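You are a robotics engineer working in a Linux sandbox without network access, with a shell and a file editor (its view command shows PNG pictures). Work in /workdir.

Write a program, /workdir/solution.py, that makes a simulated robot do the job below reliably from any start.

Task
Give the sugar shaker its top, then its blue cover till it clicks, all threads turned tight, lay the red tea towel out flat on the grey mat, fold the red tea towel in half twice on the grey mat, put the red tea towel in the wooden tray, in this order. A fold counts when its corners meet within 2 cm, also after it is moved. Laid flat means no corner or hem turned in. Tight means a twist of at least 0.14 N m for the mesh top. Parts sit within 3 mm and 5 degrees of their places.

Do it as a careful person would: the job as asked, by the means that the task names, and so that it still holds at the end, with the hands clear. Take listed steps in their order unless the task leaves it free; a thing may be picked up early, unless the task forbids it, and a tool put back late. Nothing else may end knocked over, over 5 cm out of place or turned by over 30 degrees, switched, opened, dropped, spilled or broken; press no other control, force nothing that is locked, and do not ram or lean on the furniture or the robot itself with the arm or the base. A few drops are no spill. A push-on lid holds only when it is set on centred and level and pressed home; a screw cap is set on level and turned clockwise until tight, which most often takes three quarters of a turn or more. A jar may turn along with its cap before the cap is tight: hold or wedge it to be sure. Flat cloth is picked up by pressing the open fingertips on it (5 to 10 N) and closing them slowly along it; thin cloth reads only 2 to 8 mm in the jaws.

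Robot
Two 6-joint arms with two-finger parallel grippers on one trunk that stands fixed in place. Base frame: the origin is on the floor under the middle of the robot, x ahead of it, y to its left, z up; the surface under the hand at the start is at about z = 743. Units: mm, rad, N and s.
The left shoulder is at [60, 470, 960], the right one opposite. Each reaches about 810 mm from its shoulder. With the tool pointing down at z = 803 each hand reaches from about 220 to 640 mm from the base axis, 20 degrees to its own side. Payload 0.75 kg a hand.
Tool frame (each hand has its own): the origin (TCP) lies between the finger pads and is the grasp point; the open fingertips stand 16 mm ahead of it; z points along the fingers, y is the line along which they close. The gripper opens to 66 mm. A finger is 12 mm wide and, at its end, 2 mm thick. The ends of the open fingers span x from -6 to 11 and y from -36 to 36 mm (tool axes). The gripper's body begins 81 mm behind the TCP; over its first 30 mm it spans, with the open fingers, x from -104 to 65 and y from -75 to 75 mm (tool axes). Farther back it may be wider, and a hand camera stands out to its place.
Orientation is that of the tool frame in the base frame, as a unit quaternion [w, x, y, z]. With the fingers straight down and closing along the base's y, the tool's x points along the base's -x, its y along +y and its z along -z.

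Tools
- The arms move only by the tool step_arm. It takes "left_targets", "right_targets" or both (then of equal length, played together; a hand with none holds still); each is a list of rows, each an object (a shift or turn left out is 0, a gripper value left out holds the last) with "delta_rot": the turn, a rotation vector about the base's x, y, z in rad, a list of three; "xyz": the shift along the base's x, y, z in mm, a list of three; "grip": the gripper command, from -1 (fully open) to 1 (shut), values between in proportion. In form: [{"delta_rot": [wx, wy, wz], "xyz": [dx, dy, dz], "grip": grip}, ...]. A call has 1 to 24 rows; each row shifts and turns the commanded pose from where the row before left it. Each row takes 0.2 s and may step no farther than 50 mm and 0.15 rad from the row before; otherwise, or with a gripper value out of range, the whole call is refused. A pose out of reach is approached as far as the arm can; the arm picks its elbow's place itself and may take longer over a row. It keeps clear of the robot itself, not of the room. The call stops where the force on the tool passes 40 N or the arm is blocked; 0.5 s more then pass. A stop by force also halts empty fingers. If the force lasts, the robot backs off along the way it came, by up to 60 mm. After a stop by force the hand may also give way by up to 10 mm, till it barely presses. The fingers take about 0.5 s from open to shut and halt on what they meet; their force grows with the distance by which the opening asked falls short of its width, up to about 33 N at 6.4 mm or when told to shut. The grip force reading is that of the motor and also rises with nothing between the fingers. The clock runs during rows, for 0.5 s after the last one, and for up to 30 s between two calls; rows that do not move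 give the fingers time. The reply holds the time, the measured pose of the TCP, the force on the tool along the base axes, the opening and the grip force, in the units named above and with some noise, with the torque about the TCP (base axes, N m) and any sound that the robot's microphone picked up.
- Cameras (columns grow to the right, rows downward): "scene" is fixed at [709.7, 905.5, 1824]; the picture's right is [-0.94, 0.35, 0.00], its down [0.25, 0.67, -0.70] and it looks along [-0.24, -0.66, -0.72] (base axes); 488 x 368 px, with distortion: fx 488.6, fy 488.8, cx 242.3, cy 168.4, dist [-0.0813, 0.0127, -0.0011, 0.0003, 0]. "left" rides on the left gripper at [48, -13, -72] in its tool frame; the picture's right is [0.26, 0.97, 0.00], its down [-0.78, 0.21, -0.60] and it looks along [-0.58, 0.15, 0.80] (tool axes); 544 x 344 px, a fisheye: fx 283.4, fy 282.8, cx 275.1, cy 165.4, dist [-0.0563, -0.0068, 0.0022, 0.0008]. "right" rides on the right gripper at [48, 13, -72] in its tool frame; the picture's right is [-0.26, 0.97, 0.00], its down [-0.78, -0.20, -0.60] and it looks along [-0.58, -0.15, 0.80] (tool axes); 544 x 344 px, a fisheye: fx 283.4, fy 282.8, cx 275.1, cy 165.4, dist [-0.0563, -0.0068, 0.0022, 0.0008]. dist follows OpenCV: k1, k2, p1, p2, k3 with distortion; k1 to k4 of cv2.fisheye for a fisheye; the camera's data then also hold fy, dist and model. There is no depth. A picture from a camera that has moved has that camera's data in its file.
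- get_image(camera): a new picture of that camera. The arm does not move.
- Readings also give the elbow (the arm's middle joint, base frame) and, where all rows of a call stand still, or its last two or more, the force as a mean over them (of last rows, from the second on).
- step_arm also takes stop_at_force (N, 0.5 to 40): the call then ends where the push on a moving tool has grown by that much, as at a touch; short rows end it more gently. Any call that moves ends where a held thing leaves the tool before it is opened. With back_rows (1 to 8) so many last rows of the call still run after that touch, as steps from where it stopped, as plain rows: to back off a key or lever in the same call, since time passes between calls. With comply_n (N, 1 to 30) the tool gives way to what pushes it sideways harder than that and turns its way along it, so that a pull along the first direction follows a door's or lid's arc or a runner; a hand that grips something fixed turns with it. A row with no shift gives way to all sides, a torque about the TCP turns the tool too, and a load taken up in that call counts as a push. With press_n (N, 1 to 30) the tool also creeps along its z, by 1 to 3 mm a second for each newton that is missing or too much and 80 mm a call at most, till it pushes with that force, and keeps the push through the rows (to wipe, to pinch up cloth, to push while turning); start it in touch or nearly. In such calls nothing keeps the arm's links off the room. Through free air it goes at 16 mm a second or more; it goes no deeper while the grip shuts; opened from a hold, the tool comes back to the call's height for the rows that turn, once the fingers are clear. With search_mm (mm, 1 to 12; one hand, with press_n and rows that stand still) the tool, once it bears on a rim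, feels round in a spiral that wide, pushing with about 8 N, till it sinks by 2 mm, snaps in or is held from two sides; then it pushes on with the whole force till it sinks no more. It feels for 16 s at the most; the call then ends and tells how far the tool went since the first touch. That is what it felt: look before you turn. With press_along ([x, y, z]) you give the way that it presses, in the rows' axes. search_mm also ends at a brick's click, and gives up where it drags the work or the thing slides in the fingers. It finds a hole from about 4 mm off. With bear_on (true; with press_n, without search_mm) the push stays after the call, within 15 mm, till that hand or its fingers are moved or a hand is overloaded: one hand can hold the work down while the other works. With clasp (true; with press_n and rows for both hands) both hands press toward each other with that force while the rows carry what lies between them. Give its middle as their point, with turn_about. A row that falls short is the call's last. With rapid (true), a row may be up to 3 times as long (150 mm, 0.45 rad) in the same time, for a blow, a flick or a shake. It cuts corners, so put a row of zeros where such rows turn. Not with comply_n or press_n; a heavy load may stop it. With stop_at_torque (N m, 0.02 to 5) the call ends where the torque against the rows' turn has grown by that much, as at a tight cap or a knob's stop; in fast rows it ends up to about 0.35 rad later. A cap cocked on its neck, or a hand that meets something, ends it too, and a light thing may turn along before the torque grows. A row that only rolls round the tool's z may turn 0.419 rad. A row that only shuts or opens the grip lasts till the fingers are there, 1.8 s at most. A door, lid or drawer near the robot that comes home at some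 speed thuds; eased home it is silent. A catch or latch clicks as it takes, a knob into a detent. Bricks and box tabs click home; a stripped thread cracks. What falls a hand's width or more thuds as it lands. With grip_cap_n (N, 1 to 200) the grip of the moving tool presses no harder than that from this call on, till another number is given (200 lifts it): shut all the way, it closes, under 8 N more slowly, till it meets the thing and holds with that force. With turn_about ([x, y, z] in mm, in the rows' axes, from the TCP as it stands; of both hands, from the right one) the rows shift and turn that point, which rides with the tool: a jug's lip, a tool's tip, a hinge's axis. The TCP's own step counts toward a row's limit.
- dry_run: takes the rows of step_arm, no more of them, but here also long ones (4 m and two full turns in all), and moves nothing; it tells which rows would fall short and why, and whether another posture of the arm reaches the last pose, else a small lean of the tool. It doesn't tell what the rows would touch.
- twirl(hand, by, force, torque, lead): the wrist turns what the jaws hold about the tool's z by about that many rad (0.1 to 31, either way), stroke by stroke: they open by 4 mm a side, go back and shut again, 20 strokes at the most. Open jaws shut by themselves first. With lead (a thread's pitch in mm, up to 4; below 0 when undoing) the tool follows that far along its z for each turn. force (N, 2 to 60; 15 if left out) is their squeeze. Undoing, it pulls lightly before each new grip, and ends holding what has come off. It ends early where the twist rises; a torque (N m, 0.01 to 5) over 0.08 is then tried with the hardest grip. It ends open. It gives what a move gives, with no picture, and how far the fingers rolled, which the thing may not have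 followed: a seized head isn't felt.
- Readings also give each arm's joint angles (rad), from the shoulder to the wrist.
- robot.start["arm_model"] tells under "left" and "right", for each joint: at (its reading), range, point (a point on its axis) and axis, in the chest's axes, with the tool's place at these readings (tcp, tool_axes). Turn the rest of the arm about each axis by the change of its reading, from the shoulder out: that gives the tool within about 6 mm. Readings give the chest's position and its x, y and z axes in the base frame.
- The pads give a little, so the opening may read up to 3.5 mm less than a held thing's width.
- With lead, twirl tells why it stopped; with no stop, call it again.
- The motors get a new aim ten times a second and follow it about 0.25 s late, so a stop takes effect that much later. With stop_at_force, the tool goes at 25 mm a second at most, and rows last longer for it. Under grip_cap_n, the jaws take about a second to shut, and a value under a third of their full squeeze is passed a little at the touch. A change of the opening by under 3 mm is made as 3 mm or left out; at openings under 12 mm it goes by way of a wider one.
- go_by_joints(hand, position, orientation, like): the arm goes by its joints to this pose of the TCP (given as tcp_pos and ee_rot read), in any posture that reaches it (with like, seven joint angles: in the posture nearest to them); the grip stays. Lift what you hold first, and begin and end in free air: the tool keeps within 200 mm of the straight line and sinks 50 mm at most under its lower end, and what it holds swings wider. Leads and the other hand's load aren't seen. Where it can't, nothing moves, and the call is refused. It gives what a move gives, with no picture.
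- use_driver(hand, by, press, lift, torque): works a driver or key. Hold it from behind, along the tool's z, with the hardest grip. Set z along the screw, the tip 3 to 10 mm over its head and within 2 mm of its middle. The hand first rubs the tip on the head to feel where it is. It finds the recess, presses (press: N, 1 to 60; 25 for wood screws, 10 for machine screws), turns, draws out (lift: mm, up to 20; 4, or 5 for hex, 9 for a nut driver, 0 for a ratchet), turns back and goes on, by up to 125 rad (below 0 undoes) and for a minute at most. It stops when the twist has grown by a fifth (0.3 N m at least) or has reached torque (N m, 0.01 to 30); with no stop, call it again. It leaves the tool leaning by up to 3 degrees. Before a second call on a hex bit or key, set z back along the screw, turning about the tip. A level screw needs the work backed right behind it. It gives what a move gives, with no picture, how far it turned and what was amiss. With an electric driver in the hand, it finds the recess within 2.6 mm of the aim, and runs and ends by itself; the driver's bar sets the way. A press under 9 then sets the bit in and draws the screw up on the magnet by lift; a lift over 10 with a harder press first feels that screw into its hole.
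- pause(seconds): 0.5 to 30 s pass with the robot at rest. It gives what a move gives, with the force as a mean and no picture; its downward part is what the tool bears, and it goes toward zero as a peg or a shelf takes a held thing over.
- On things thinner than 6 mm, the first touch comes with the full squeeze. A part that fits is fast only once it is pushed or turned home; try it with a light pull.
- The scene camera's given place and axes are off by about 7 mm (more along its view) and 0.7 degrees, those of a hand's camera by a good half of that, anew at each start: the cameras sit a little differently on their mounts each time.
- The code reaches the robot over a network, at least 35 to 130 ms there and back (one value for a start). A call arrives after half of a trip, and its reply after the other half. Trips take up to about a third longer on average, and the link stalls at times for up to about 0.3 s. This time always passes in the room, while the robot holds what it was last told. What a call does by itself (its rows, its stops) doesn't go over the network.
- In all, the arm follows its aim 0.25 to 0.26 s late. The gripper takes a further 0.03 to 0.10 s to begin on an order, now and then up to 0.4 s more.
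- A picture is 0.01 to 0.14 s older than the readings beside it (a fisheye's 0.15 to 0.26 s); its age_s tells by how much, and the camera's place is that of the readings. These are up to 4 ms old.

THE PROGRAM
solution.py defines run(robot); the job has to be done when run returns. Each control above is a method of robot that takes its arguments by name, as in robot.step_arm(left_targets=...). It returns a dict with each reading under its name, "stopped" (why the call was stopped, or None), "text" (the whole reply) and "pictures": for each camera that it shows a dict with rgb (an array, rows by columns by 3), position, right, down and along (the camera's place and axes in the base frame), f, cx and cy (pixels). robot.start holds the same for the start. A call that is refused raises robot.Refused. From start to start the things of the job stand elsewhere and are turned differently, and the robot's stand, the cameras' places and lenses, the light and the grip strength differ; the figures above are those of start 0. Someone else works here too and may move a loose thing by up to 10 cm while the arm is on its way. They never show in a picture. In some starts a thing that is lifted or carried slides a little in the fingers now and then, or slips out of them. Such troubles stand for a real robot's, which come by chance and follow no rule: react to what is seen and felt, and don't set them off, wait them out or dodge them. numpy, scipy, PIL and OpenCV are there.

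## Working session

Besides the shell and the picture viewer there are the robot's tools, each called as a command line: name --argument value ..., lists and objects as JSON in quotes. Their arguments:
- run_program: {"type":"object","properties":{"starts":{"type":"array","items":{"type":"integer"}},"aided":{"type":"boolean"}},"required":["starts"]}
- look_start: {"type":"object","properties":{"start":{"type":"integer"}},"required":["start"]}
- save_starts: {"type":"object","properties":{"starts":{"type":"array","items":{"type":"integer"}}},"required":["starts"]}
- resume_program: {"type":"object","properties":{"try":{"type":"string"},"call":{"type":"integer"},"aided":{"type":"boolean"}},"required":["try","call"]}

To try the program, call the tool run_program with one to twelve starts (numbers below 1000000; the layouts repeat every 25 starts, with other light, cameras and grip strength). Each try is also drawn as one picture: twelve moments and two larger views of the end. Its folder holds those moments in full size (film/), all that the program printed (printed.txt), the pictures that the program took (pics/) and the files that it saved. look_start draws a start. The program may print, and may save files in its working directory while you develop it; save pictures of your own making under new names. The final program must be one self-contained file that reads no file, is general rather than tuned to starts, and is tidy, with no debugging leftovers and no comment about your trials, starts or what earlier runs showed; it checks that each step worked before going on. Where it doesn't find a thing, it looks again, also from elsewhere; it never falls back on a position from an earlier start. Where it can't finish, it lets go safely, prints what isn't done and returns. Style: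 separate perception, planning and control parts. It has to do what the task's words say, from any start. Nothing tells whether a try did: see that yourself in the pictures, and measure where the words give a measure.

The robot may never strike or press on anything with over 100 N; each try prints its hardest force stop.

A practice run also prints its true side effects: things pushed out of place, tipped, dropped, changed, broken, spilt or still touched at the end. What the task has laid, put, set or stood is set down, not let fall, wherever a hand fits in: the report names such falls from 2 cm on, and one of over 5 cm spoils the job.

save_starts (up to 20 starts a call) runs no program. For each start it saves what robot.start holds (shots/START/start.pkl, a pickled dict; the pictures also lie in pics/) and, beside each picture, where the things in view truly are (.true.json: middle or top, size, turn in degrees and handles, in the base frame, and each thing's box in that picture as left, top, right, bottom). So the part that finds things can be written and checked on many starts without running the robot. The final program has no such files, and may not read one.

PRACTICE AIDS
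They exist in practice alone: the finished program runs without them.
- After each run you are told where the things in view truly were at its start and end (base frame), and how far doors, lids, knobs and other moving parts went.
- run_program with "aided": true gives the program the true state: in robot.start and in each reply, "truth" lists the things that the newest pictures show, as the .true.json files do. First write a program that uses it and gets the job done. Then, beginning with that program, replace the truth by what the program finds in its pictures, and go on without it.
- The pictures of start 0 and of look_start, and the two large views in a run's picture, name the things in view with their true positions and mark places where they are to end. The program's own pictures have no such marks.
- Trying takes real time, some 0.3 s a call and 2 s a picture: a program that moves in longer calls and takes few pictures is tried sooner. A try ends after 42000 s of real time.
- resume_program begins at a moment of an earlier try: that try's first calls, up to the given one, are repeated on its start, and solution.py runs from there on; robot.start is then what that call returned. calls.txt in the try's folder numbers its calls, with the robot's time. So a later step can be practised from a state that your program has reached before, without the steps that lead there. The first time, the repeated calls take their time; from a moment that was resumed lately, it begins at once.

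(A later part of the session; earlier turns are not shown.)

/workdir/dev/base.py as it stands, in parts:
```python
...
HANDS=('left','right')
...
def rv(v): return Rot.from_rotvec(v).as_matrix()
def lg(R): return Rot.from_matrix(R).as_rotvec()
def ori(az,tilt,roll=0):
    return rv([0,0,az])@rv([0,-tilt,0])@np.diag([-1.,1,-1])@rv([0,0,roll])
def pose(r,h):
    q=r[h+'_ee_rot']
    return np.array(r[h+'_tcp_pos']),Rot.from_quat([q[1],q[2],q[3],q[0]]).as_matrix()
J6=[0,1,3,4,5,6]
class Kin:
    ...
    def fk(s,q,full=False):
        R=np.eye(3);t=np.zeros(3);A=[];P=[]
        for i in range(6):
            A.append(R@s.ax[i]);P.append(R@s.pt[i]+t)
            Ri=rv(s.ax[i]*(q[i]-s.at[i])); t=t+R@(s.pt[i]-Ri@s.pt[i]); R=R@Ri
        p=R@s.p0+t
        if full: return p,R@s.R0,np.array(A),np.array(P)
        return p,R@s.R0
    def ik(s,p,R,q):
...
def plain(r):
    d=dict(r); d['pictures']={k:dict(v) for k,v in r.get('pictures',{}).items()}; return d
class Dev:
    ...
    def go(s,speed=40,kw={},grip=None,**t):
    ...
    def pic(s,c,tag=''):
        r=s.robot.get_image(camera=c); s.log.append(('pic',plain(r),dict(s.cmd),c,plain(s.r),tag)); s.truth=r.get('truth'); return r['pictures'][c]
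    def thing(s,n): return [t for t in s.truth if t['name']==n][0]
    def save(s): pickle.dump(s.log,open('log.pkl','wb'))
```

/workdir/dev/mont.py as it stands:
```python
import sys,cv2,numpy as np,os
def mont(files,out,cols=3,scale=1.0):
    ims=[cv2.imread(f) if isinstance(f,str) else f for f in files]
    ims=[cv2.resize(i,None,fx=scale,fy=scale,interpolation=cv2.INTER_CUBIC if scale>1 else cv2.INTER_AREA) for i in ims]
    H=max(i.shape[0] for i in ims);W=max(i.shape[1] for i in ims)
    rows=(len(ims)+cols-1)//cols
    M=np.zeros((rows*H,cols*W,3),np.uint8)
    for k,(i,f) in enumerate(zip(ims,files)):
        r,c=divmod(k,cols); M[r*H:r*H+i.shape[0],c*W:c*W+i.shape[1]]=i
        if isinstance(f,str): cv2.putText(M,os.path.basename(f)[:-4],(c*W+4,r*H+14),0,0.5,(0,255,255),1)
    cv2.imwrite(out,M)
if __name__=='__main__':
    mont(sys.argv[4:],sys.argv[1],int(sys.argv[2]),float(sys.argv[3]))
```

```bash
cd /workdir; df -h . | tail -1; cat > dev/a1.py <<'E'
from base import *
import sys
for run in sys.argv[1:]:
    L=pickle.load(open(f'../runs/{run}/log.pkl','rb'))
    st=L[0][1]
    for h in HANDS:
        k=Kin(st,h); qprev=np.array(st[h+'_joint angles'])[J6]
        print(run,h)
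        for e in L:
            if e[0]=='step' and h+'_targets' in e[3]:
                r=e[1]; q=np.array(r[h+'_joint angles'])[J6]
                p,R=pose(r,h); pf,Rf=k.fk(q)
                qc=k.ik(*e[2][h],q)
                print('fkerr',p-pf,np.degrees(lg(R@Rf.T)),'dq',(q-qprev),'qerr mrad',np.round(1000*(q-qc)),'perr',p-e[2][h][0])
                qprev=q
E
cd dev; python3 a1.py 004_start0 | head -70
```

```text
/dev/vda        252G  1.7G   80G   3% /
004_start0 left
fkerr [-0.01  0.14 -0.08] [0.03 0.01 0.03] dq [-1.61 -0.43  0.46  0.02 -0.03 -1.31] qerr mrad [ -3. -17.   4.  21.  13.  -7.] perr [-1.5 -5.4  4.5]
fkerr [-0.08 -0.49  0.62] [-0.03 -0.04 -0.13] dq [ 1.2   0.35  0.15  0.62 -0.74 -1.08] qerr mrad [-16. -13.   7.   5.  46.  -1.] perr [-5.74  5.66  3.7 ]
fkerr [-0.34 -0.11  0.24] [-0.05  0.02 -0.12] dq [ 0.28 -0.41  0.19 -0.42  0.1   0.95] qerr mrad [-21.  22. -15.  47.  14. -44.] perr [ 2.37 -1.86 -2.46]
fkerr [ 0.27  0.35 -0.08] [-0.01  0.16  0.04] dq [ 0.12  0.84 -1.45 -0.2   1.06  0.28] qerr mrad [-13.  -4.  -3.  24.   4.  -9.] perr [1.75 2.15 3.17]
fkerr [-0.13  0.09 -0.31] [ 0.03 -0.03 -0.05] dq [ 0.04 -0.26  0.46  0.   -0.26  0.02] qerr mrad [-15.  43. -38.  22.  33. -13.] perr [ 3.87 -0.73 -9.59]
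fkerr [-0.12 -0.16 -0.85] [0.08 0.03 0.05] dq [ 0.   -0.01  0.01  0.    0.01  0.  ] qerr mrad [-14.  41. -18.  22.  20. -12.] perr [  2.83  -0.1  -14.95]
fkerr [-0.36 -0.28 -0.08] [-0.05 -0.04 -0.02] dq [ 0.    0.   -0.03  0.    0.01  0.  ] qerr mrad [ -9.  17. -12.  22.  19.  -7.] perr [-0.71  0.04 -4.71]
fkerr [-0.1   0.02 -0.39] [ 0.08 -0.05 -0.02] dq [ 0.01  0.01 -0.01  0.   -0.    0.01] qerr mrad [-14.   0. -12.  22.  23. -12.] perr [0.67 3.4  3.11]
fkerr [ 0.3   0.1  -0.46] [ 0.15 -0.04  0.03] dq [ 0.02  0.    0.    0.   -0.02  0.01] qerr mrad [-12.  -1. -22.  22.  20. -11.] perr [1.66 0.86 6.5 ]
fkerr [0.17 0.16 0.06] [-0.02 -0.06  0.08] dq [-0.39 -0.08  0.12  0.11 -0.09 -0.95] qerr mrad [ -5.  49. -31.  15.  42.   4.] perr [  0.46  -0.78 -13.92]
fkerr [-0.44  0.01 -0.4 ] [0.08 0.07 0.02] dq [ 0.24 -0.17  0.84  0.19 -1.09  0.79] qerr mrad [-17.  -5.  -6.  57.  27. -69.] perr [0.37 1.56 2.83]
fkerr [-0.2   0.39 -0.19] [0.01 0.09 0.02] dq [-0.16 -0.   -0.04  0.03  0.2  -0.45] qerr mrad [ -9.  25.   4.  42.  20. -37.] perr [ -5.74   2.51 -11.99]
fkerr [ 0.01 -0.29 -0.11] [0.05 0.07 0.03] dq [ 0.23 -0.03 -0.41 -0.33  0.6   0.61] qerr mrad [-13. -15.  22.  23.  -9. -21.] perr [-1.55  3.8  -0.26]
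fkerr [-0.32  0.11 -0.2 ] [0.11 0.02 0.01] dq [ 0.03  0.    0.01 -0.01  0.    0.03] qerr mrad [-11.   2.  -4.  21.   8. -20.] perr [ 0.11  1.17 -0.19]
fkerr [ 0.73  0.19 -0.01] [-0.04 -0.13 -0.03] dq [ 0.01  0.01  0.    0.   -0.01  0.01] qerr mrad [-13. -16.  13.  25.  10. -23.] perr [-1.64  5.31  2.67]
fkerr [0.1  0.49 0.1 ] [ 0.03 -0.04 -0.03] dq [ 0.    0.01 -0.03  0.    0.02  0.  ] qerr mrad [-14. -14.  11.  25.  -1. -22.] perr [-0.33  3.7   2.87]
fkerr [ 0.06 -0.47  0.55] [-0.1  -0.05 -0.12] dq [-0.01  0.    0.    0.    0.01 -0.01] qerr mrad [ -8.   8.  -1.  23.   2. -15.] perr [-0.55 -0.97 -2.61]
fkerr [-0.22 -0.08  0.65] [-0.08 -0.02 -0.01] dq [-0.06  0.    0.15  0.13 -0.31 -0.5 ] qerr mrad [ -8.   7. -10.  24.  25. -16.] perr [-1.74  0.77 -0.11]
fkerr [-0.16 -0.31 -0.06] [ 0.02 -0.01  0.04] dq [-0.25 -0.04  0.37  0.38 -0.31 -0.24] qerr mrad [ -9.  15. -11.  17.  36. -27.] perr [-2.46  0.35 -3.45]
fkerr [-0.09 -0.3   0.05] [-0.11 -0.01 -0.03] dq [-0.1   0.37 -1.16 -0.3   1.   -0.15] qerr mrad [ -7.  12. -23.  25.  32.   5.] perr [-2.26 -0.6   1.84]
fkerr [-0.   -0.04  0.41] [-0.06 -0.11  0.13] dq [ 0.16 -0.2   0.64  0.02 -0.51 -0.03] qerr mrad [-21.  40. -30.  24.  51. -23.] perr [ 1.76  4.22 -9.52]
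fkerr [-0.01  0.3  -0.6 ] [ 0.08 -0.03 -0.1 ] dq [ 0.03 -0.01  0.03  0.   -0.03  0.03] qerr mrad [-17.  37. -26.  28.  45. -24.] perr [ 0.58  2.66 -9.88]
fkerr [ 0.17 -0.02 -0.16] [-0.04 -0.08  0.05] dq [ 0.01 -0.   -0.01 -0.01  0.02  0.01] qerr mrad [-15.  36.  -6.  28.  31. -23.] perr [ -2.19   3.85 -15.17]
fkerr [-0.22  0.12  0.04] [-0.02 -0.06  0.07] dq [ 0.01 -0.02  0.   -0.    0.01  0.01] qerr mrad [-16.  39. -22.  29.  28. -22.] perr [  1.93   0.67 -10.64]
fkerr [ 0.08 -0.43  0.06] [-0.03  0.03 -0.03] dq [-0.03  0.    0.01  0.   -0.01 -0.03] qerr mrad [-10.  23. -18.  22.  37. -16.] perr [-1.18  0.91 -5.39]
fkerr [-0.03 -0.14  0.12] [-0.09 -0.07  0.04] dq [ 0.33  0.02 -0.12 -0.29  0.05  1.44] qerr mrad [ -7. -17.  18.  14.  -8. -13.] perr [-1.08  3.24  2.28]
fkerr [ 0.02 -0.09  0.08] [-0.05 -0.12 -0.07] dq [-0.39 -0.37  0.7   0.58 -0.51 -1.24] qerr mrad [ -9.  18. -15.  18.  34. -24.] perr [-0.87 -0.57 -3.1 ]
fkerr [ 0.11  0.31 -0.29] [-0.05  0.05  0.06] dq [ 0.05  0.54 -1.29 -0.5   1.12  0.19] qerr mrad [-17.   2.  -9.  30.  15.  -7.] perr [0.53 3.06 1.72]
fkerr [ 0.36 -0.07 -0.67] [ 0.12  0.   -0.05] dq [ 0.41  0.02 -0.   -0.09 -0.12  1.06] qerr mrad [ -9. -25.  35.  16.  -9. -13.] perr [-0.53  5.49  1.77]
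fkerr [-0.4   0.33 -0.11] [0.08 0.03 0.09] dq [ 0.02  0.03 -0.08 -0.01  0.05  0.02] qerr mrad [ -6. -20.  26.  11. -13.  -5.] perr [-0.78  3.02  2.2 ]
fkerr [-0.25 -0.21 -0.52] [0.05 0.04 0.04] dq [ 0.01  0.03 -0.08 -0.    0.04  0.01] qerr mrad [ -5. -15.  18.  10.  -9.  -4.] perr [-0.47  1.58  1.92]
fkerr [-0.14  0.25 -0.24] [ 0.06 -0.09 -0.09] dq [ 0.01  0.    0.04 -0.   -0.02  0.02] qerr mrad [-6. 15. -2. 10.  3. -5.] perr [ 1.14 -0.11 -7.47]
fkerr [-0.3  -0.07  0.02] [-0.02 -0.04  0.02] dq [0. 0. 0. 0. 0. 0.] qerr mrad [-2. 20.  2. 10. -2. -0.] perr [ -0.41  -2.19 -11.53]
fkerr [0.27 0.16 0.3 ] [-0.03 -0.17  0.07] dq [-0.39 -0.28  0.5   0.14 -0.24 -0.82] qerr mrad [ -5.  38. -27.  16.  26.  -1.] perr [ 1.66 -2.7  -9.16]
fkerr [-0.35  0.07 -0.22] [ 0.05  0.02 -0.09] dq [ 0.33 -0.28  0.8  -0.2  -0.71  0.62] qerr mrad [-13.   7.  -7.  30.  18. -35.] perr [-0.11  2.41 -2.3 ]
fkerr [-0.19 -0.1   0.53] [ 0.04  0.   -0.12] dq [-0.02  0.23 -0.68  0.09  0.64  0.24] qerr mrad [ -2. -24.  31.   3. -17.  -9.] perr [-2.36  3.93  2.34]
fkerr [-0.43 -0.16  0.5 ] [-0.16  0.1   0.07] dq [ 0.1   0.24 -0.42 -0.01  0.22  0.51] qerr mrad [ -4. -19.  27.  -2. -17. -12.] perr [0.92 2.93 2.27]
fkerr [-0.41 -0.02  0.07] [-0.05  0.   -0.09] dq [-0.02  0.    0.    0.    0.   -0.01] qerr mrad [  2.  11.   1.  -3. -13.   2.] perr [ 0.4  -3.09 -5.71]
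fkerr [-0.51 -0.16  0.33] [-0.04  0.06 -0.09] dq [-0.01  0.02 -0.07  0.    0.04 -0.01] qerr mrad [  2. -16.  23.  -3. -17.   3.] perr [-1.33  0.98  1.93]
fkerr [ 0.33 -0.13 -0.43] [-0.02  0.07  0.09] dq [-0.01  0.08 -0.17  0.    0.09 -0.01] qerr mrad [  4. -27.  40.  -3. -24.   1.] perr [-1.86  1.51  1.93]
fkerr [0.01 0.12 0.55] [-0.07  0.06  0.06] dq [ 0.    0.    0.05  0.   -0.01  0.  ] qerr mrad [-1. 29.  4. -3. -8. -3.] perr [  2.56  -2.12 -15.59]
fkerr [-0.27 -0.32 -0.15] [ 0.01  0.02 -0.08] dq [-0.53 -0.14  0.47  0.3  -0.38 -2.17] qerr mrad [-10.  -3.   2.  18.  27.  -3.] perr [-3.71  3.74  1.24]
fkerr [ 0.33 -0.2   0.18] [-0.04 -0.05  0.01] dq [ 0.48 -0.46  0.5  -0.33 -0.22  1.68] qerr mrad [-14.  14.  -1.  18.  -9. -26.] perr [ 3.8  -1.22 -4.9 ]Traceback (most recent call last):
  File "/workdir/dev/a1.py", line 14, in <module>
    print('fkerr',p-pf,np.degrees(lg(R@Rf.T)),'dq',(q-qprev),'qerr mrad',np.round(1000*(q-qc)),'perr',p-e[2][h][0])
                                                                                        ~^~~
TypeError: unsupported operand type(s) for -: 'float' and 'NoneType'
```

```bash
cd /workdir; cat > dev/cam.py <<'E'
from base import *
from scipy.optimize import least_squares
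from scipy.ndimage import map_coordinates
class Cam:
    def __init__(s,pic):
        s.rgb=pic['rgb']; s.p=np.array(pic['position'],float)
        s.R=Rot.from_matrix(np.array([pic['right'],pic['down'],pic['along']]).T).as_matrix()
        s.f=np.array([pic['f'],pic['fy']]); s.c=np.array([pic['cx'],pic['cy']]); s.k=np.array(pic['dist']); s.fish=pic['model']=='fisheye'
    def moved(s,x):
        import copy
        c=copy.copy(s); c.p=s.p+x[:3]; c.R=rv(x[3:6])@s.R; return c
    def project(s,X):
        v=(np.asarray(X,float)-s.p)@s.R
        k=s.k
        if s.fish:
            r=np.hypot(v[...,0],v[...,1])+1e-9; t=np.arctan2(r,v[...,2]); t2=np.minimum(t*t,2.6)
            d=t*(1+t2*(k[0]+t2*(k[1]+t2*(k[2]+t2*k[3]))))/r
            return v[...,:2]*d[...,None]*s.f+s.c
        x=v[...,0]/v[...,2];y=v[...,1]/v[...,2];r2=x*x+y*y
        g=1+r2*(k[0]+r2*(k[1]+r2*k[4]))
        return np.stack([x*g+2*k[2]*x*y+k[3]*(r2+2*x*x),y*g+k[2]*(r2+2*y*y)+2*k[3]*x*y],-1)*s.f+s.c
    def rays(s,uv):
        d=(np.asarray(uv,float)-s.c)/s.f; k=s.k
        if s.fish:
            r=np.hypot(d[...,0],d[...,1])+1e-9; t=r.copy()
            for _ in range(8):
                t2=t*t; t=r/(1+t2*(k[0]+t2*(k[1]+t2*(k[2]+t2*k[3]))))
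            v=np.concatenate([d*(np.sin(t)/r)[...,None],np.cos(t)[...,None]],-1)
        else:
            x=d[...,0].copy();y=d[...,1].copy()
            for _ in range(8):
                r2=x*x+y*y;g=1+r2*(k[0]+r2*(k[1]+r2*k[4]))
                x,y=(d[...,0]-2*k[2]*x*y-k[3]*(r2+2*x*x))/g,(d[...,1]-k[2]*(r2+2*y*y)-2*k[3]*x*y)/g
            v=np.stack([x,y,np.ones_like(x)],-1); v/=np.linalg.norm(v,axis=-1,keepdims=True)
        return v@s.R.T
    def on_plane(s,uv,z):
        v=s.rays(uv); return s.p+v*((z-s.p[2])/v[...,2])[...,None]
def samp(im,uv):
    return cv2.remap(im,uv[...,0].astype(np.float32),uv[...,1].astype(np.float32),cv2.INTER_LINEAR,borderMode=cv2.BORDER_CONSTANT,borderValue=0)
def rect_pts(c,size=(350,480),step=8,z=743):
    P=[];N=[];I=[]
    for i,(ax,sg) in enumerate([(0,1),(1,1),(0,-1),(1,-1)]):
        t=np.arange(-size[1-ax]/2+6,size[1-ax]/2-5,step)
        p=np.zeros((len(t),3));p[:,ax]=sg*size[ax]/2;p[:,1-ax]=t;p[:,:2]+=c[:2];p[:,2]=z
        n=np.zeros_like(p);n[:,ax]=sg;P.append(p);N.append(n);I.append(np.full(len(t),i))
    return np.vstack(P),np.vstack(N),np.concatenate(I)
def mat_fit(cam,c):
    im=cam.rgb.astype(np.float32); g=cv2.GaussianBlur(im.mean(2),(0,0),0.7)
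    P,N,I=rect_pts(c); x=np.zeros(6)
    T=np.cross(N,[0,0,1.])
    for rng in (36,20,10,5,3):
        cm=cam.moved(x)
        # visible edge: top edge where side is hidden, foot where side faces the camera
        Q=P.copy(); Q[((cm.p-P)*N).sum(1)>0,2]=740
        u=cm.project(Q); t=cm.project(Q+T)-u; n=np.stack([-t[:,1],t[:,0]],1); n/=np.linalg.norm(n,axis=1)[:,None]
        n*=np.sign(((cm.project(Q+N)-u)*n).sum(1))[:,None]
        s=np.arange(-rng-5,rng+5.1,0.5)
        G=samp(g,u[:,None]+n[:,None]*s[None,:,None]); C=samp(im,u[:,None]+n[:,None]*s[None,:,None])
        D=G[:,11:-9]-G[:,9:-11]; inner=C[:,:-20]; outer=G[:,20:]
        ok=(inner.mean(2)>50)&(inner[...,2]>inner[...,0]*1.08)&(outer>inner.mean(2)*1.3)
        D2=np.where(ok,D,0); j=np.clip(D2.argmax(1),1,D.shape[1]-2); r=np.arange(len(j))
        good=D2[r,j]>12
        a,b,cc=D[r,j-1],D[r,j],D[r,j+1]
        off=s[10:-10][j]+0.5*np.clip(0.5*(a-cc)/np.minimum(a-2*b+cc,-1e-3),-1,1)
        tgt=(u+n*off[:,None])[good]; Qg=Q[good]; ng=n[good]
        if good.sum()<20: return None
        def res(x): return np.r_[((cam.moved(x*[1,1,1,.003,.003,.003]).project(Qg)-tgt)*ng).sum(1),x/60]
        sol=least_squares(res,x/[1,1,1,.003,.003,.003],loss='cauchy',f_scale=max(rng/8,0.4)); x=sol.x*[1,1,1,.003,.003,.003]
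    r=res(sol.x)[:-6]; inl=np.abs(r)<1
    cov=np.linalg.inv(sol.jac.T@sol.jac)
    return x,dict(rms=r[inl].std(),n=[int((I[good][inl]==i).sum()) for i in range(4)],sd=np.sqrt(np.diag(cov)),Q=Qg[inl],uv=tgt[inl],nrm=ng[inl])
E
cat > dev/a2.py <<'E'
from cam import *
import sys
from mont import mont
out=[]
for run in sys.argv[1:]:
    L=pickle.load(open(f'../runs/{run}/log.pkl','rb'))
    st=L[0][1]; c=np.array([t for t in st['truth'] if t['name']=='grey mat'][0]['top'])
    ims=[]
    for i,e in enumerate(L):
        if e[0]=='pic':
            h=e[3]; cam=Cam(e[1]['pictures'][h]); f=mat_fit(cam,c)
            if f is None: print('none'); continue
            x,info=f
            if h=='scene': print(run,h,x[:3],np.degrees(x[3:]),info['rms'],info['n'],info['sd']); continue
            r=e[4]; p,R=pose(r,h); q=np.array(r[h+'_joint angles'])[J6]
            cm=cam.moved(x); dp=cm.p+rv(x[3:])@(p-cam.p)-p
            print(run,h,'q',q,'dTCP',dp,'drot',np.degrees(x[3:]),'intool',np.degrees(R.T@x[3:]),'rms %.2f'%info['rms'],info['n'],info['sd'][[0,3]])
            out.append(dict(run=run,h=h,q=q,p=p,R=R,x=x,dp=dp,info=info,pic={k:v for k,v in e[1]['pictures'][h].items() if k!='rgb'},r=r,qprev=np.array(L[i-2][4 if L[i-2][0]=='pic' else 1][h+'_joint angles'])[J6],start={'arm_model':st['arm_model'],'chest position':st['chest position']}))
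            im=cam.rgb[...,::-1].copy()
            for u in cam.project(rect_pts(c)[0]): cv2.circle(im,tuple(np.round(u).astype(int)),1,(0,0,255),-1)
            for u in cm.project(rect_pts(c)[0]): cv2.circle(im,tuple(np.round(u).astype(int)),1,(0,255,0),-1)
            ims.append(im)
    mont(ims[::7],f'../view/{run}.png',3)
pickle.dump(out,open('calib.pkl','wb'))
E
cd dev; python3 a2.py 004_start0 004_start1 004_start2 > a2.txt; head -45 a2.txt | cut -c1-220; grep scene a2.txt
```

```text
004_start0 scene [ -2.21  -1.26 -12.58] [ 0.08 -0.36 -0.2 ] 0.1371888576127871 [59, 43, 59, 43] [7.28 2.71 5.86 1.07 2.   0.77]
004_start0 left q [ 0.51  0.31  1.89  0.64  0.71 -1.47] dTCP [-1.62  9.57  7.35] drot [-0.62  1.57  3.67] intool [-0.43 -0.31 -4.  ] rms 0.23 [48, 17, 20, 28] [2.52 0.76]
004_start0 left q [ 0.79 -0.1   2.08  0.21  0.81 -0.52] dTCP [4.02 1.62 0.9 ] drot [-1.44  1.22  2.68] intool [ 0.51 -0.9  -3.12] rms 0.17 [46, 30, 22, 34] [1.49 0.85]
004_start0 left q [ 0.91  0.74  0.64  0.02  1.87 -0.24] dTCP [-3.08  2.8   7.23] drot [-1.13 -0.23  2.86] intool [ 0.54 -1.26 -2.77] rms 0.13 [46, 26, 18, 30] [2.9  1.15]
004_start0 left q [ 0.95  0.48  1.09  0.02  1.62 -0.22] dTCP [ 2.02 -1.31  6.77] drot [-0.36  0.27  3.08] intool [ 0.52 -0.32 -3.05] rms 0.13 [44, 29, 18, 34] [1.98 1.09]
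004_start0 left q [ 0.95  0.47  1.1   0.02  1.62 -0.22] dTCP [-1.13  0.73  5.61] drot [-0.51  0.19  2.96] intool [ 0.52 -0.49 -2.92] rms 0.12 [43, 30, 17, 35] [1.87 1.09]
004_start0 left q [ 0.95  0.47  1.07  0.02  1.63 -0.22] dTCP [-2.17  1.68  3.8 ] drot [-0.25  0.45  2.95] intool [ 0.59 -0.14 -2.93] rms 0.12 [44, 29, 18, 35] [1.92 1.12]
004_start0 left q [ 0.96  0.48  1.06  0.02  1.63 -0.21] dTCP [-1.06  1.69  7.62] drot [-0.64  0.2   2.96] intool [ 0.49 -0.58 -2.94] rms 0.13 [45, 28, 18, 35] [2.   1.17]
004_start0 left q [ 0.98  0.48  1.06  0.02  1.61 -0.19] dTCP [-1.43  1.7   6.63] drot [-0.5   0.33  2.96] intool [ 0.51 -0.39 -2.95] rms 0.13 [44, 28, 17, 35] [2.03 1.21]
004_start0 left q [ 0.58  0.4   1.18  0.13  1.52 -1.14] dTCP [-6.53 -5.83  4.84] drot [-0.08  0.68  3.97] intool [ 0.12 -0.27 -4.02] rms 0.17 [46, 19, 37, 43] [2.48 0.63]
004_start0 left q [ 0.82  0.23  2.02  0.32  0.43 -0.35] dTCP [-1.22  3.71  6.6 ] drot [-0.61  1.46  2.11] intool [ 0.36  0.18 -2.6 ] rms 0.20 [45, 29, 36, 17] [1.6  0.84]
004_start0 left q [ 0.66  0.23  1.98  0.36  0.63 -0.8 ] dTCP [-2.74 -1.88  5.36] drot [-1.31  1.39  3.68] intool [ 0.22 -0.76 -4.07] rms 0.24 [47, 26, 20, 21] [2.71 0.71]
004_start0 left q [ 0.89  0.2   1.57  0.02  1.23 -0.19] dTCP [ 0.16  3.17 -1.8 ] drot [-1.75  0.38  2.94] intool [ 0.75 -1.35 -3.08] rms 0.13 [47, 29, 21, 26] [2.49 1.03]
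004_start0 left q [ 0.92  0.2   1.58  0.02  1.23 -0.16] dTCP [-2.04  0.9   6.77] drot [-0.82  0.33  3.  ] intool [ 0.28 -0.56 -3.07] rms 0.15 [47, 31, 20, 28] [2.08 1.06]
004_start0 left q [ 0.93  0.21  1.58  0.02  1.22 -0.15] dTCP [-1.96  0.7   7.03] drot [-0.86  0.53  3.07] intool [ 0.46 -0.5  -3.16] rms 0.15 [46, 31, 20, 28] [2.12 1.11]
004_start0 left q [ 0.93  0.21  1.55  0.02  1.24 -0.15] dTCP [-2.8   1.63  5.02] drot [-0.88  0.45  3.02] intool [ 0.38 -0.55 -3.11] rms 0.14 [46, 30, 20, 28] [2.15 1.12]
004_start0 left q [ 0.92  0.21  1.55  0.02  1.25 -0.16] dTCP [-3.13  0.21  6.27] drot [-0.89  0.41  3.  ] intool [ 0.38 -0.58 -3.08] rms 0.14 [47, 30, 21, 28] [2.19 1.1 ]
004_start0 left q [ 0.85  0.21  1.7   0.15  0.94 -0.66] dTCP [-3.46  0.96  7.16] drot [-0.36  1.12  3.53] intool [-0.01  0.02 -3.72] rms 0.18 [47, 14, 17, 41] [1.76 1.01]
004_start0 left q [ 0.61  0.18  2.06  0.53  0.62 -0.9 ] dTCP [-0.66 -3.01 11.47] drot [-0.33  1.29  1.43] intool [ 0.57  0.09 -1.87] rms 0.26 [44, 29, 23, 23] [2.75 0.75]
004_start0 left q [ 0.5   0.55  0.91  0.23  1.63 -1.05] dTCP [-6.23  2.18  1.34] drot [-1.27  0.75  4.07] intool [-0.2  -1.52 -4.05] rms 0.15 [59, 7, 23, 37] [2.92 0.91]
004_start0 left q [ 0.66  0.35  1.55  0.25  1.12 -1.09] dTCP [2.46 1.46 8.79] drot [-0.5   0.89  3.09] intool [ 0.02 -0.6  -3.2 ] rms 0.18 [40, 12, 30, 43] [1.85 0.56]
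004_start0 left q [ 0.69  0.34  1.58  0.25  1.09 -1.06] dTCP [0.19 1.85 6.41] drot [-0.54  0.82  3.06] intool [-0.04 -0.63 -3.15] rms 0.19 [37, 12, 34, 43] [1.7  0.57]
004_start0 left q [ 0.7   0.34  1.57  0.24  1.1  -1.04] dTCP [-0.75  1.43  4.35] drot [-0.47  1.03  3.01] intool [ 0.19 -0.59 -3.16] rms 0.19 [37, 12, 34, 43] [1.7  0.58]
004_start0 left q [ 0.71  0.32  1.57  0.24  1.11 -1.03] dTCP [-0.68  1.08  5.32] drot [-0.57  0.83  3.01] intool [-0.04 -0.63 -3.11] rms 0.21 [38, 10, 33, 43] [1.81 0.65]
004_start0 left q [ 0.68  0.32  1.58  0.24  1.1  -1.07] dTCP [-1.7   0.17  6.91] drot [-0.57  0.83  2.97] intool [-0.03 -0.63 -3.07] rms 0.21 [39, 11, 33, 43] [1.83 0.61]
004_start0 left q [ 1.02  0.34  1.46 -0.04  1.15  0.37] dTCP [-1.02  3.63  6.05] drot [-1.45  0.63  2.  ] intool [ 1.11 -0.44 -2.25] rms 0.17 [46, 32, 28, 16] [1.37 1.48]
004_start0 left q [ 0.63 -0.03  2.15  0.53  0.64 -0.87] dTCP [-2.74 -1.25  7.3 ] drot [0.07 1.62 2.93] intool [-0.26  0.51 -3.3 ] rms 0.20 [49, 27, 32, 26] [2.21 0.79]
004_start0 left q [ 0.68  0.52  0.87  0.04  1.76 -0.68] dTCP [-5.77  2.54  3.76] drot [-1.95 -0.17  3.75] intool [ 0.15 -2.05 -3.7 ] rms 0.13 [59, 21, 21, 31] [4.01 0.95]
004_start0 left q [ 1.08  0.54  0.86 -0.05  1.64  0.38] dTCP [3.85 7.25 7.93] drot [-0.83  0.73  1.75] intool [ 0.9   0.04 -1.86] rms 0.18 [49, 32, 27, 22] [2.   1.62]
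004_start0 left q [ 1.1   0.57  0.78 -0.06  1.69  0.4 ] dTCP [-2.33  1.16  6.58] drot [-0.97  0.36  2.89] intool [ 0.62 -0.31 -2.99] rms 0.16 [47, 33, 25, 24] [2.2  1.69]
004_start0 left q [ 1.11  0.6   0.7  -0.06  1.73  0.41] dTCP [-3.13  1.43  6.6 ] drot [-0.98  0.33  2.86] intool [ 0.62 -0.35 -2.95] rms 0.16 [48, 33, 25, 25] [1.96 1.58]
004_start0 left q [ 1.13  0.6   0.74 -0.06  1.71  0.42] dTCP [-2.01  1.24 10.09] drot [-1.26  0.21  2.84] intool [ 0.81 -0.59 -2.95] rms 0.15 [46, 34, 28, 24] [1.71 1.52]
004_start0 left q [ 1.13  0.6   0.74 -0.06  1.72  0.42] dTCP [-2.62  0.96  6.96] drot [-1.    0.33  2.82] intool [ 0.7  -0.33 -2.91] rms 0.16 [46, 34, 29, 24] [1.71 1.56]
004_start0 left q [ 0.74  0.32  1.24  0.08  1.47 -0.4 ] dTCP [-5.48 -4.83  7.67] drot [-0.53  0.43  3.37] intool [ 0.16 -0.41 -3.41] rms 0.14 [55, 22, 25, 24] [4.94 1.1 ]
004_start0 left q [ 1.08  0.04  2.05 -0.12  0.76  0.22] dTCP [1.95 1.16 9.49] drot [-1.1   1.11  2.92] intool [ 0.61 -0.1  -3.26] rms 0.17 [43, 37, 21, 24] [0.86 1.42]
004_start0 left q [ 1.06  0.28  1.37 -0.03  1.4   0.47] dTCP [-5.4   6.19  0.43] drot [-1.74 -0.57  1.87] intool [ 0.93 -1.48 -1.95] rms 0.17 [52, 28, 41, 12] [1.33 1.35]
004_start0 left q [ 1.16  0.52  0.95 -0.04  1.62  0.97] dTCP [-2.36  4.57  6.26] drot [-1.01  0.24  1.79] intool [ 0.92  0.01 -1.85] rms 0.19 [49, 27, 59, 19] [1.   1.72]
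004_start0 left q [ 1.14  0.52  0.96 -0.04  1.62  0.96] dTCP [-3.57 -0.24  7.65] drot [-0.93  0.29  2.77] intool [ 0.79  0.09 -2.83] rms 0.19 [47, 29, 51, 20] [1.08 1.73]
004_start0 left q [ 1.13  0.54  0.89 -0.04  1.66  0.95] dTCP [-3.37  0.89  7.26] drot [-0.83  0.35  2.8 ] intool [ 0.7   0.15 -2.85] rms 0.19 [47, 29, 24, 22] [1.48 1.86]
004_start0 left q [ 1.12  0.62  0.72 -0.04  1.75  0.93] dTCP [-2.82  0.56  6.94] drot [-0.72  0.39  2.87] intool [ 0.58  0.21 -2.92] rms 0.21 [47, 28, 14, 23] [2.56 2.29]
004_start0 left q [ 1.12  0.62  0.76 -0.04  1.74  0.93] dTCP [-1.69 -0.76  6.28] drot [-0.69  0.29  2.82] intool [ 0.61  0.19 -2.85] rms 0.19 [46, 29, 20, 22] [1.43 1.79]
004_start0 left q [ 0.6   0.48  1.24  0.26  1.36 -1.24] dTCP [-3.05  0.79  7.96] drot [-0.12  0.75  4.33] intool [-0.44 -0.43 -4.36] rms 0.19 [39, 0, 36, 43] [2.01 0.97]
004_start0 left q [ 1.08  0.02  1.73 -0.07  1.14  0.45] dTCP [0.09 0.93 5.82] drot [-1.24  0.74  2.03] intool [ 0.87 -0.26 -2.32] rms 0.18 [51, 31, 40, 16] [1.35 1.39]
004_start0 right q [ 0.93 -0.24  2.39 -0.08  0.67  0.1 ] dTCP [  9.74   0.48 -11.38] drot [ 0.35  0.34 -1.74] intool [0.11 0.01 1.81] rms 0.13 [42, 31, 19, 38] [0.52 1.26]
004_start0 right q [ 0.81 -0.06  1.85  0.02  1.31 -0.28] dTCP [  4.16   3.96 -18.79] drot [ 1.04 -0.62 -1.25] intool [ 0.12 -1.22  1.24] rms 0.12 [44, 42, 24, 33] [1.1  0.98]
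004_start0 scene [ -2.21  -1.26 -12.58] [ 0.08 -0.36 -0.2 ] 0.1371888576127871 [59, 43, 59, 43] [7.28 2.71 5.86 1.07 2.   0.77]
004_start1 scene [14.4  -2.68 -7.8 ] [-0.32 -0.33 -0.29] 0.16323117384623162 [59, 43, 59, 43] [12.86  4.48  6.89  1.45  2.8   1.  ]
004_start2 scene [-5.63 -5.46  5.88] [-0.22  0.03 -0.21] 0.25792804757885796 [43, 28, 42, 36] [10.53  3.76  7.75  1.69  3.12  1.25]
```

View /workdir/view/004_start0.png

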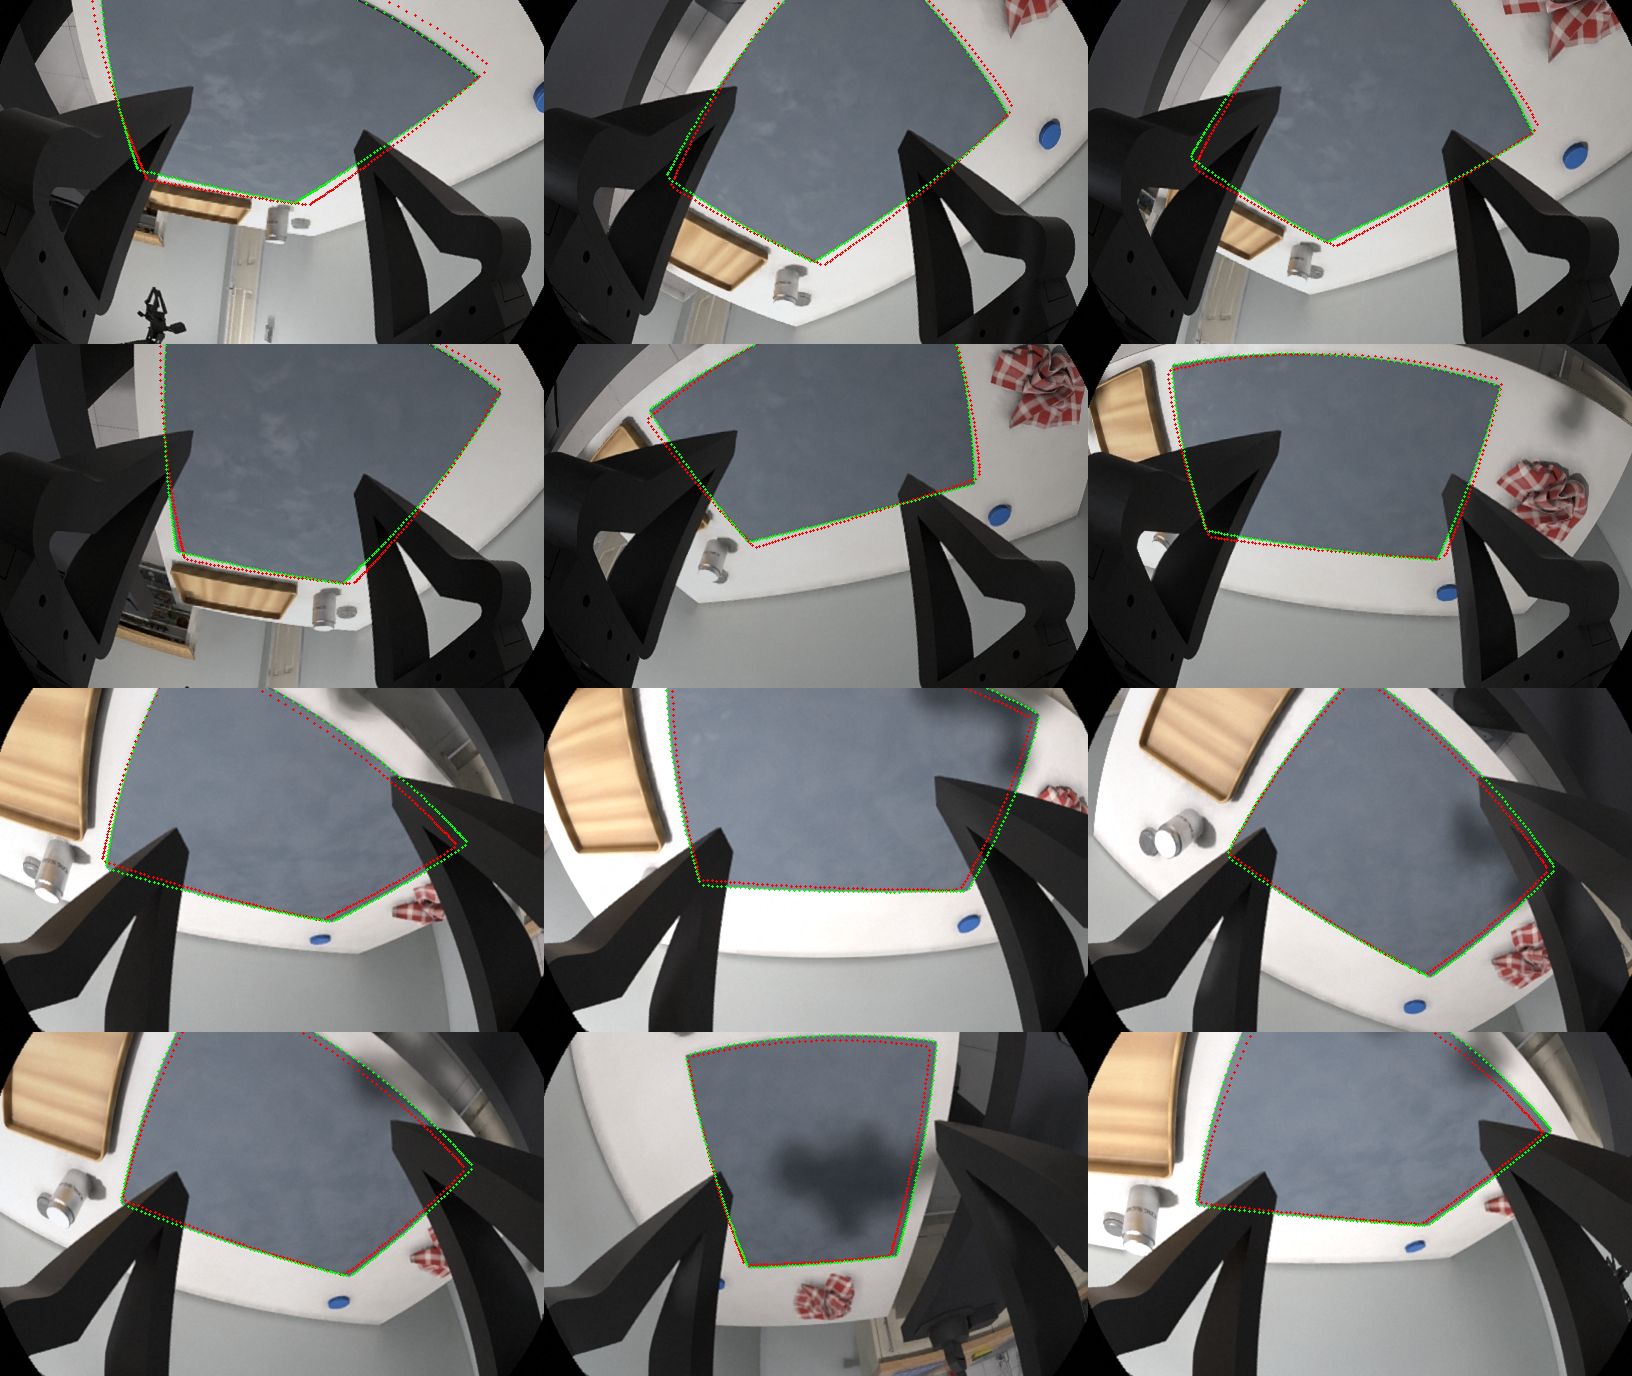

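```bash
cd /workdir; cat > dev/e2.py <<'E'
def run(robot):
    d=Dev(robot); rng=np.random.default_rng(2)
    mat=np.array(d.thing('grey mat')['top'])
    park={'left':(np.array([330,690,1020.]),ori(.3,0)),'right':(np.array([330,-690,1020.]),ori(-.3,0))}
    def wait(t=0.5):
        d.r=robot.pause(seconds=t); d.log.append(('pause',plain(d.r),dict(d.cmd)))
    def show(h,tag):
        p,R=pose(d.r,h); print(tag,'t',d.r['time_s'],'perr',p-d.cmd[h][0],'rerr',np.degrees(lg(R@d.cmd[h][1].T)),'q',d.r[h+'_joint angles'],'F',d.r[h+'_wrist_force'],d.r[h+'_moment'])
    d.go(**park); d.pic('scene')
    h='left'
    p=np.array([420,80,880.]);R=ori(-.8,0)
    d.go(left=(p,R)); show(h,'arrive')
    for i in range(3): wait(); show(h,'wait')
    for ax in range(3):
        for sg in (1,1,1,1,1,-1,-1,-1,-1,-1):
            p=p+np.eye(3)[ax]*3*sg; d.go(left=(p,R)); show(h,f'step{ax} {sg}')
        wait(); show(h,'wait')
    for dz in (60,-60,60,-60):
        p=p+[0,0,dz]; d.go(left=(p,R),speed=10); show(h,f'dz {dz}'); wait(); show(h,'wait')
    d.go(**park)
    for h in HANDS:
        k=0
        while k<30:
            p=np.r_[mat[:2]+rng.uniform([-200,-300],[150,300]),rng.uniform(820,1050)]
            look=np.r_[mat[:2]+rng.uniform(-40,40,2),743]
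            v=look-p; az=np.arctan2(v[1],v[0]); el=np.arctan2(np.hypot(*v[:2]),-v[2])
            R=ori(az,el-0.55+rng.uniform(-.25,.15),rng.uniform(-.4,.4))
            if np.linalg.norm(v)<220: continue
            q=d.q(h); ok=True
            p0,R0=d.cmd[h]
            for f in np.linspace(0,1,10):
                q=d.kin[h].ik(p0+(p-p0)*f,rv(lg(R@R0.T)*f)@R0,q)
                if q is None or q[4]<0.25 or q[2]<0.6 or q[2]>2.6 or abs(q[5])>2.8 or abs(q[3])>2: ok=False;break
            if not ok: continue
            k+=1
            d.go(**{h:(p,R)}); wait(0.8); d.pic(h)
            if k%5==0:
                for j in range(4):
                    p=p+rng.uniform(-15,15,3); d.go(speed=8,**{h:(p,R)}); wait(0.8); d.pic(h)
        d.go(**{h:(np.array([400,0,1020.]),ori(-.5 if h=='left' else .5,0))})
        d.go(**{h:park[h]})
    d.save()
E
cat dev/base.py dev/e2.py > solution.py
```

```text
(no output)
```

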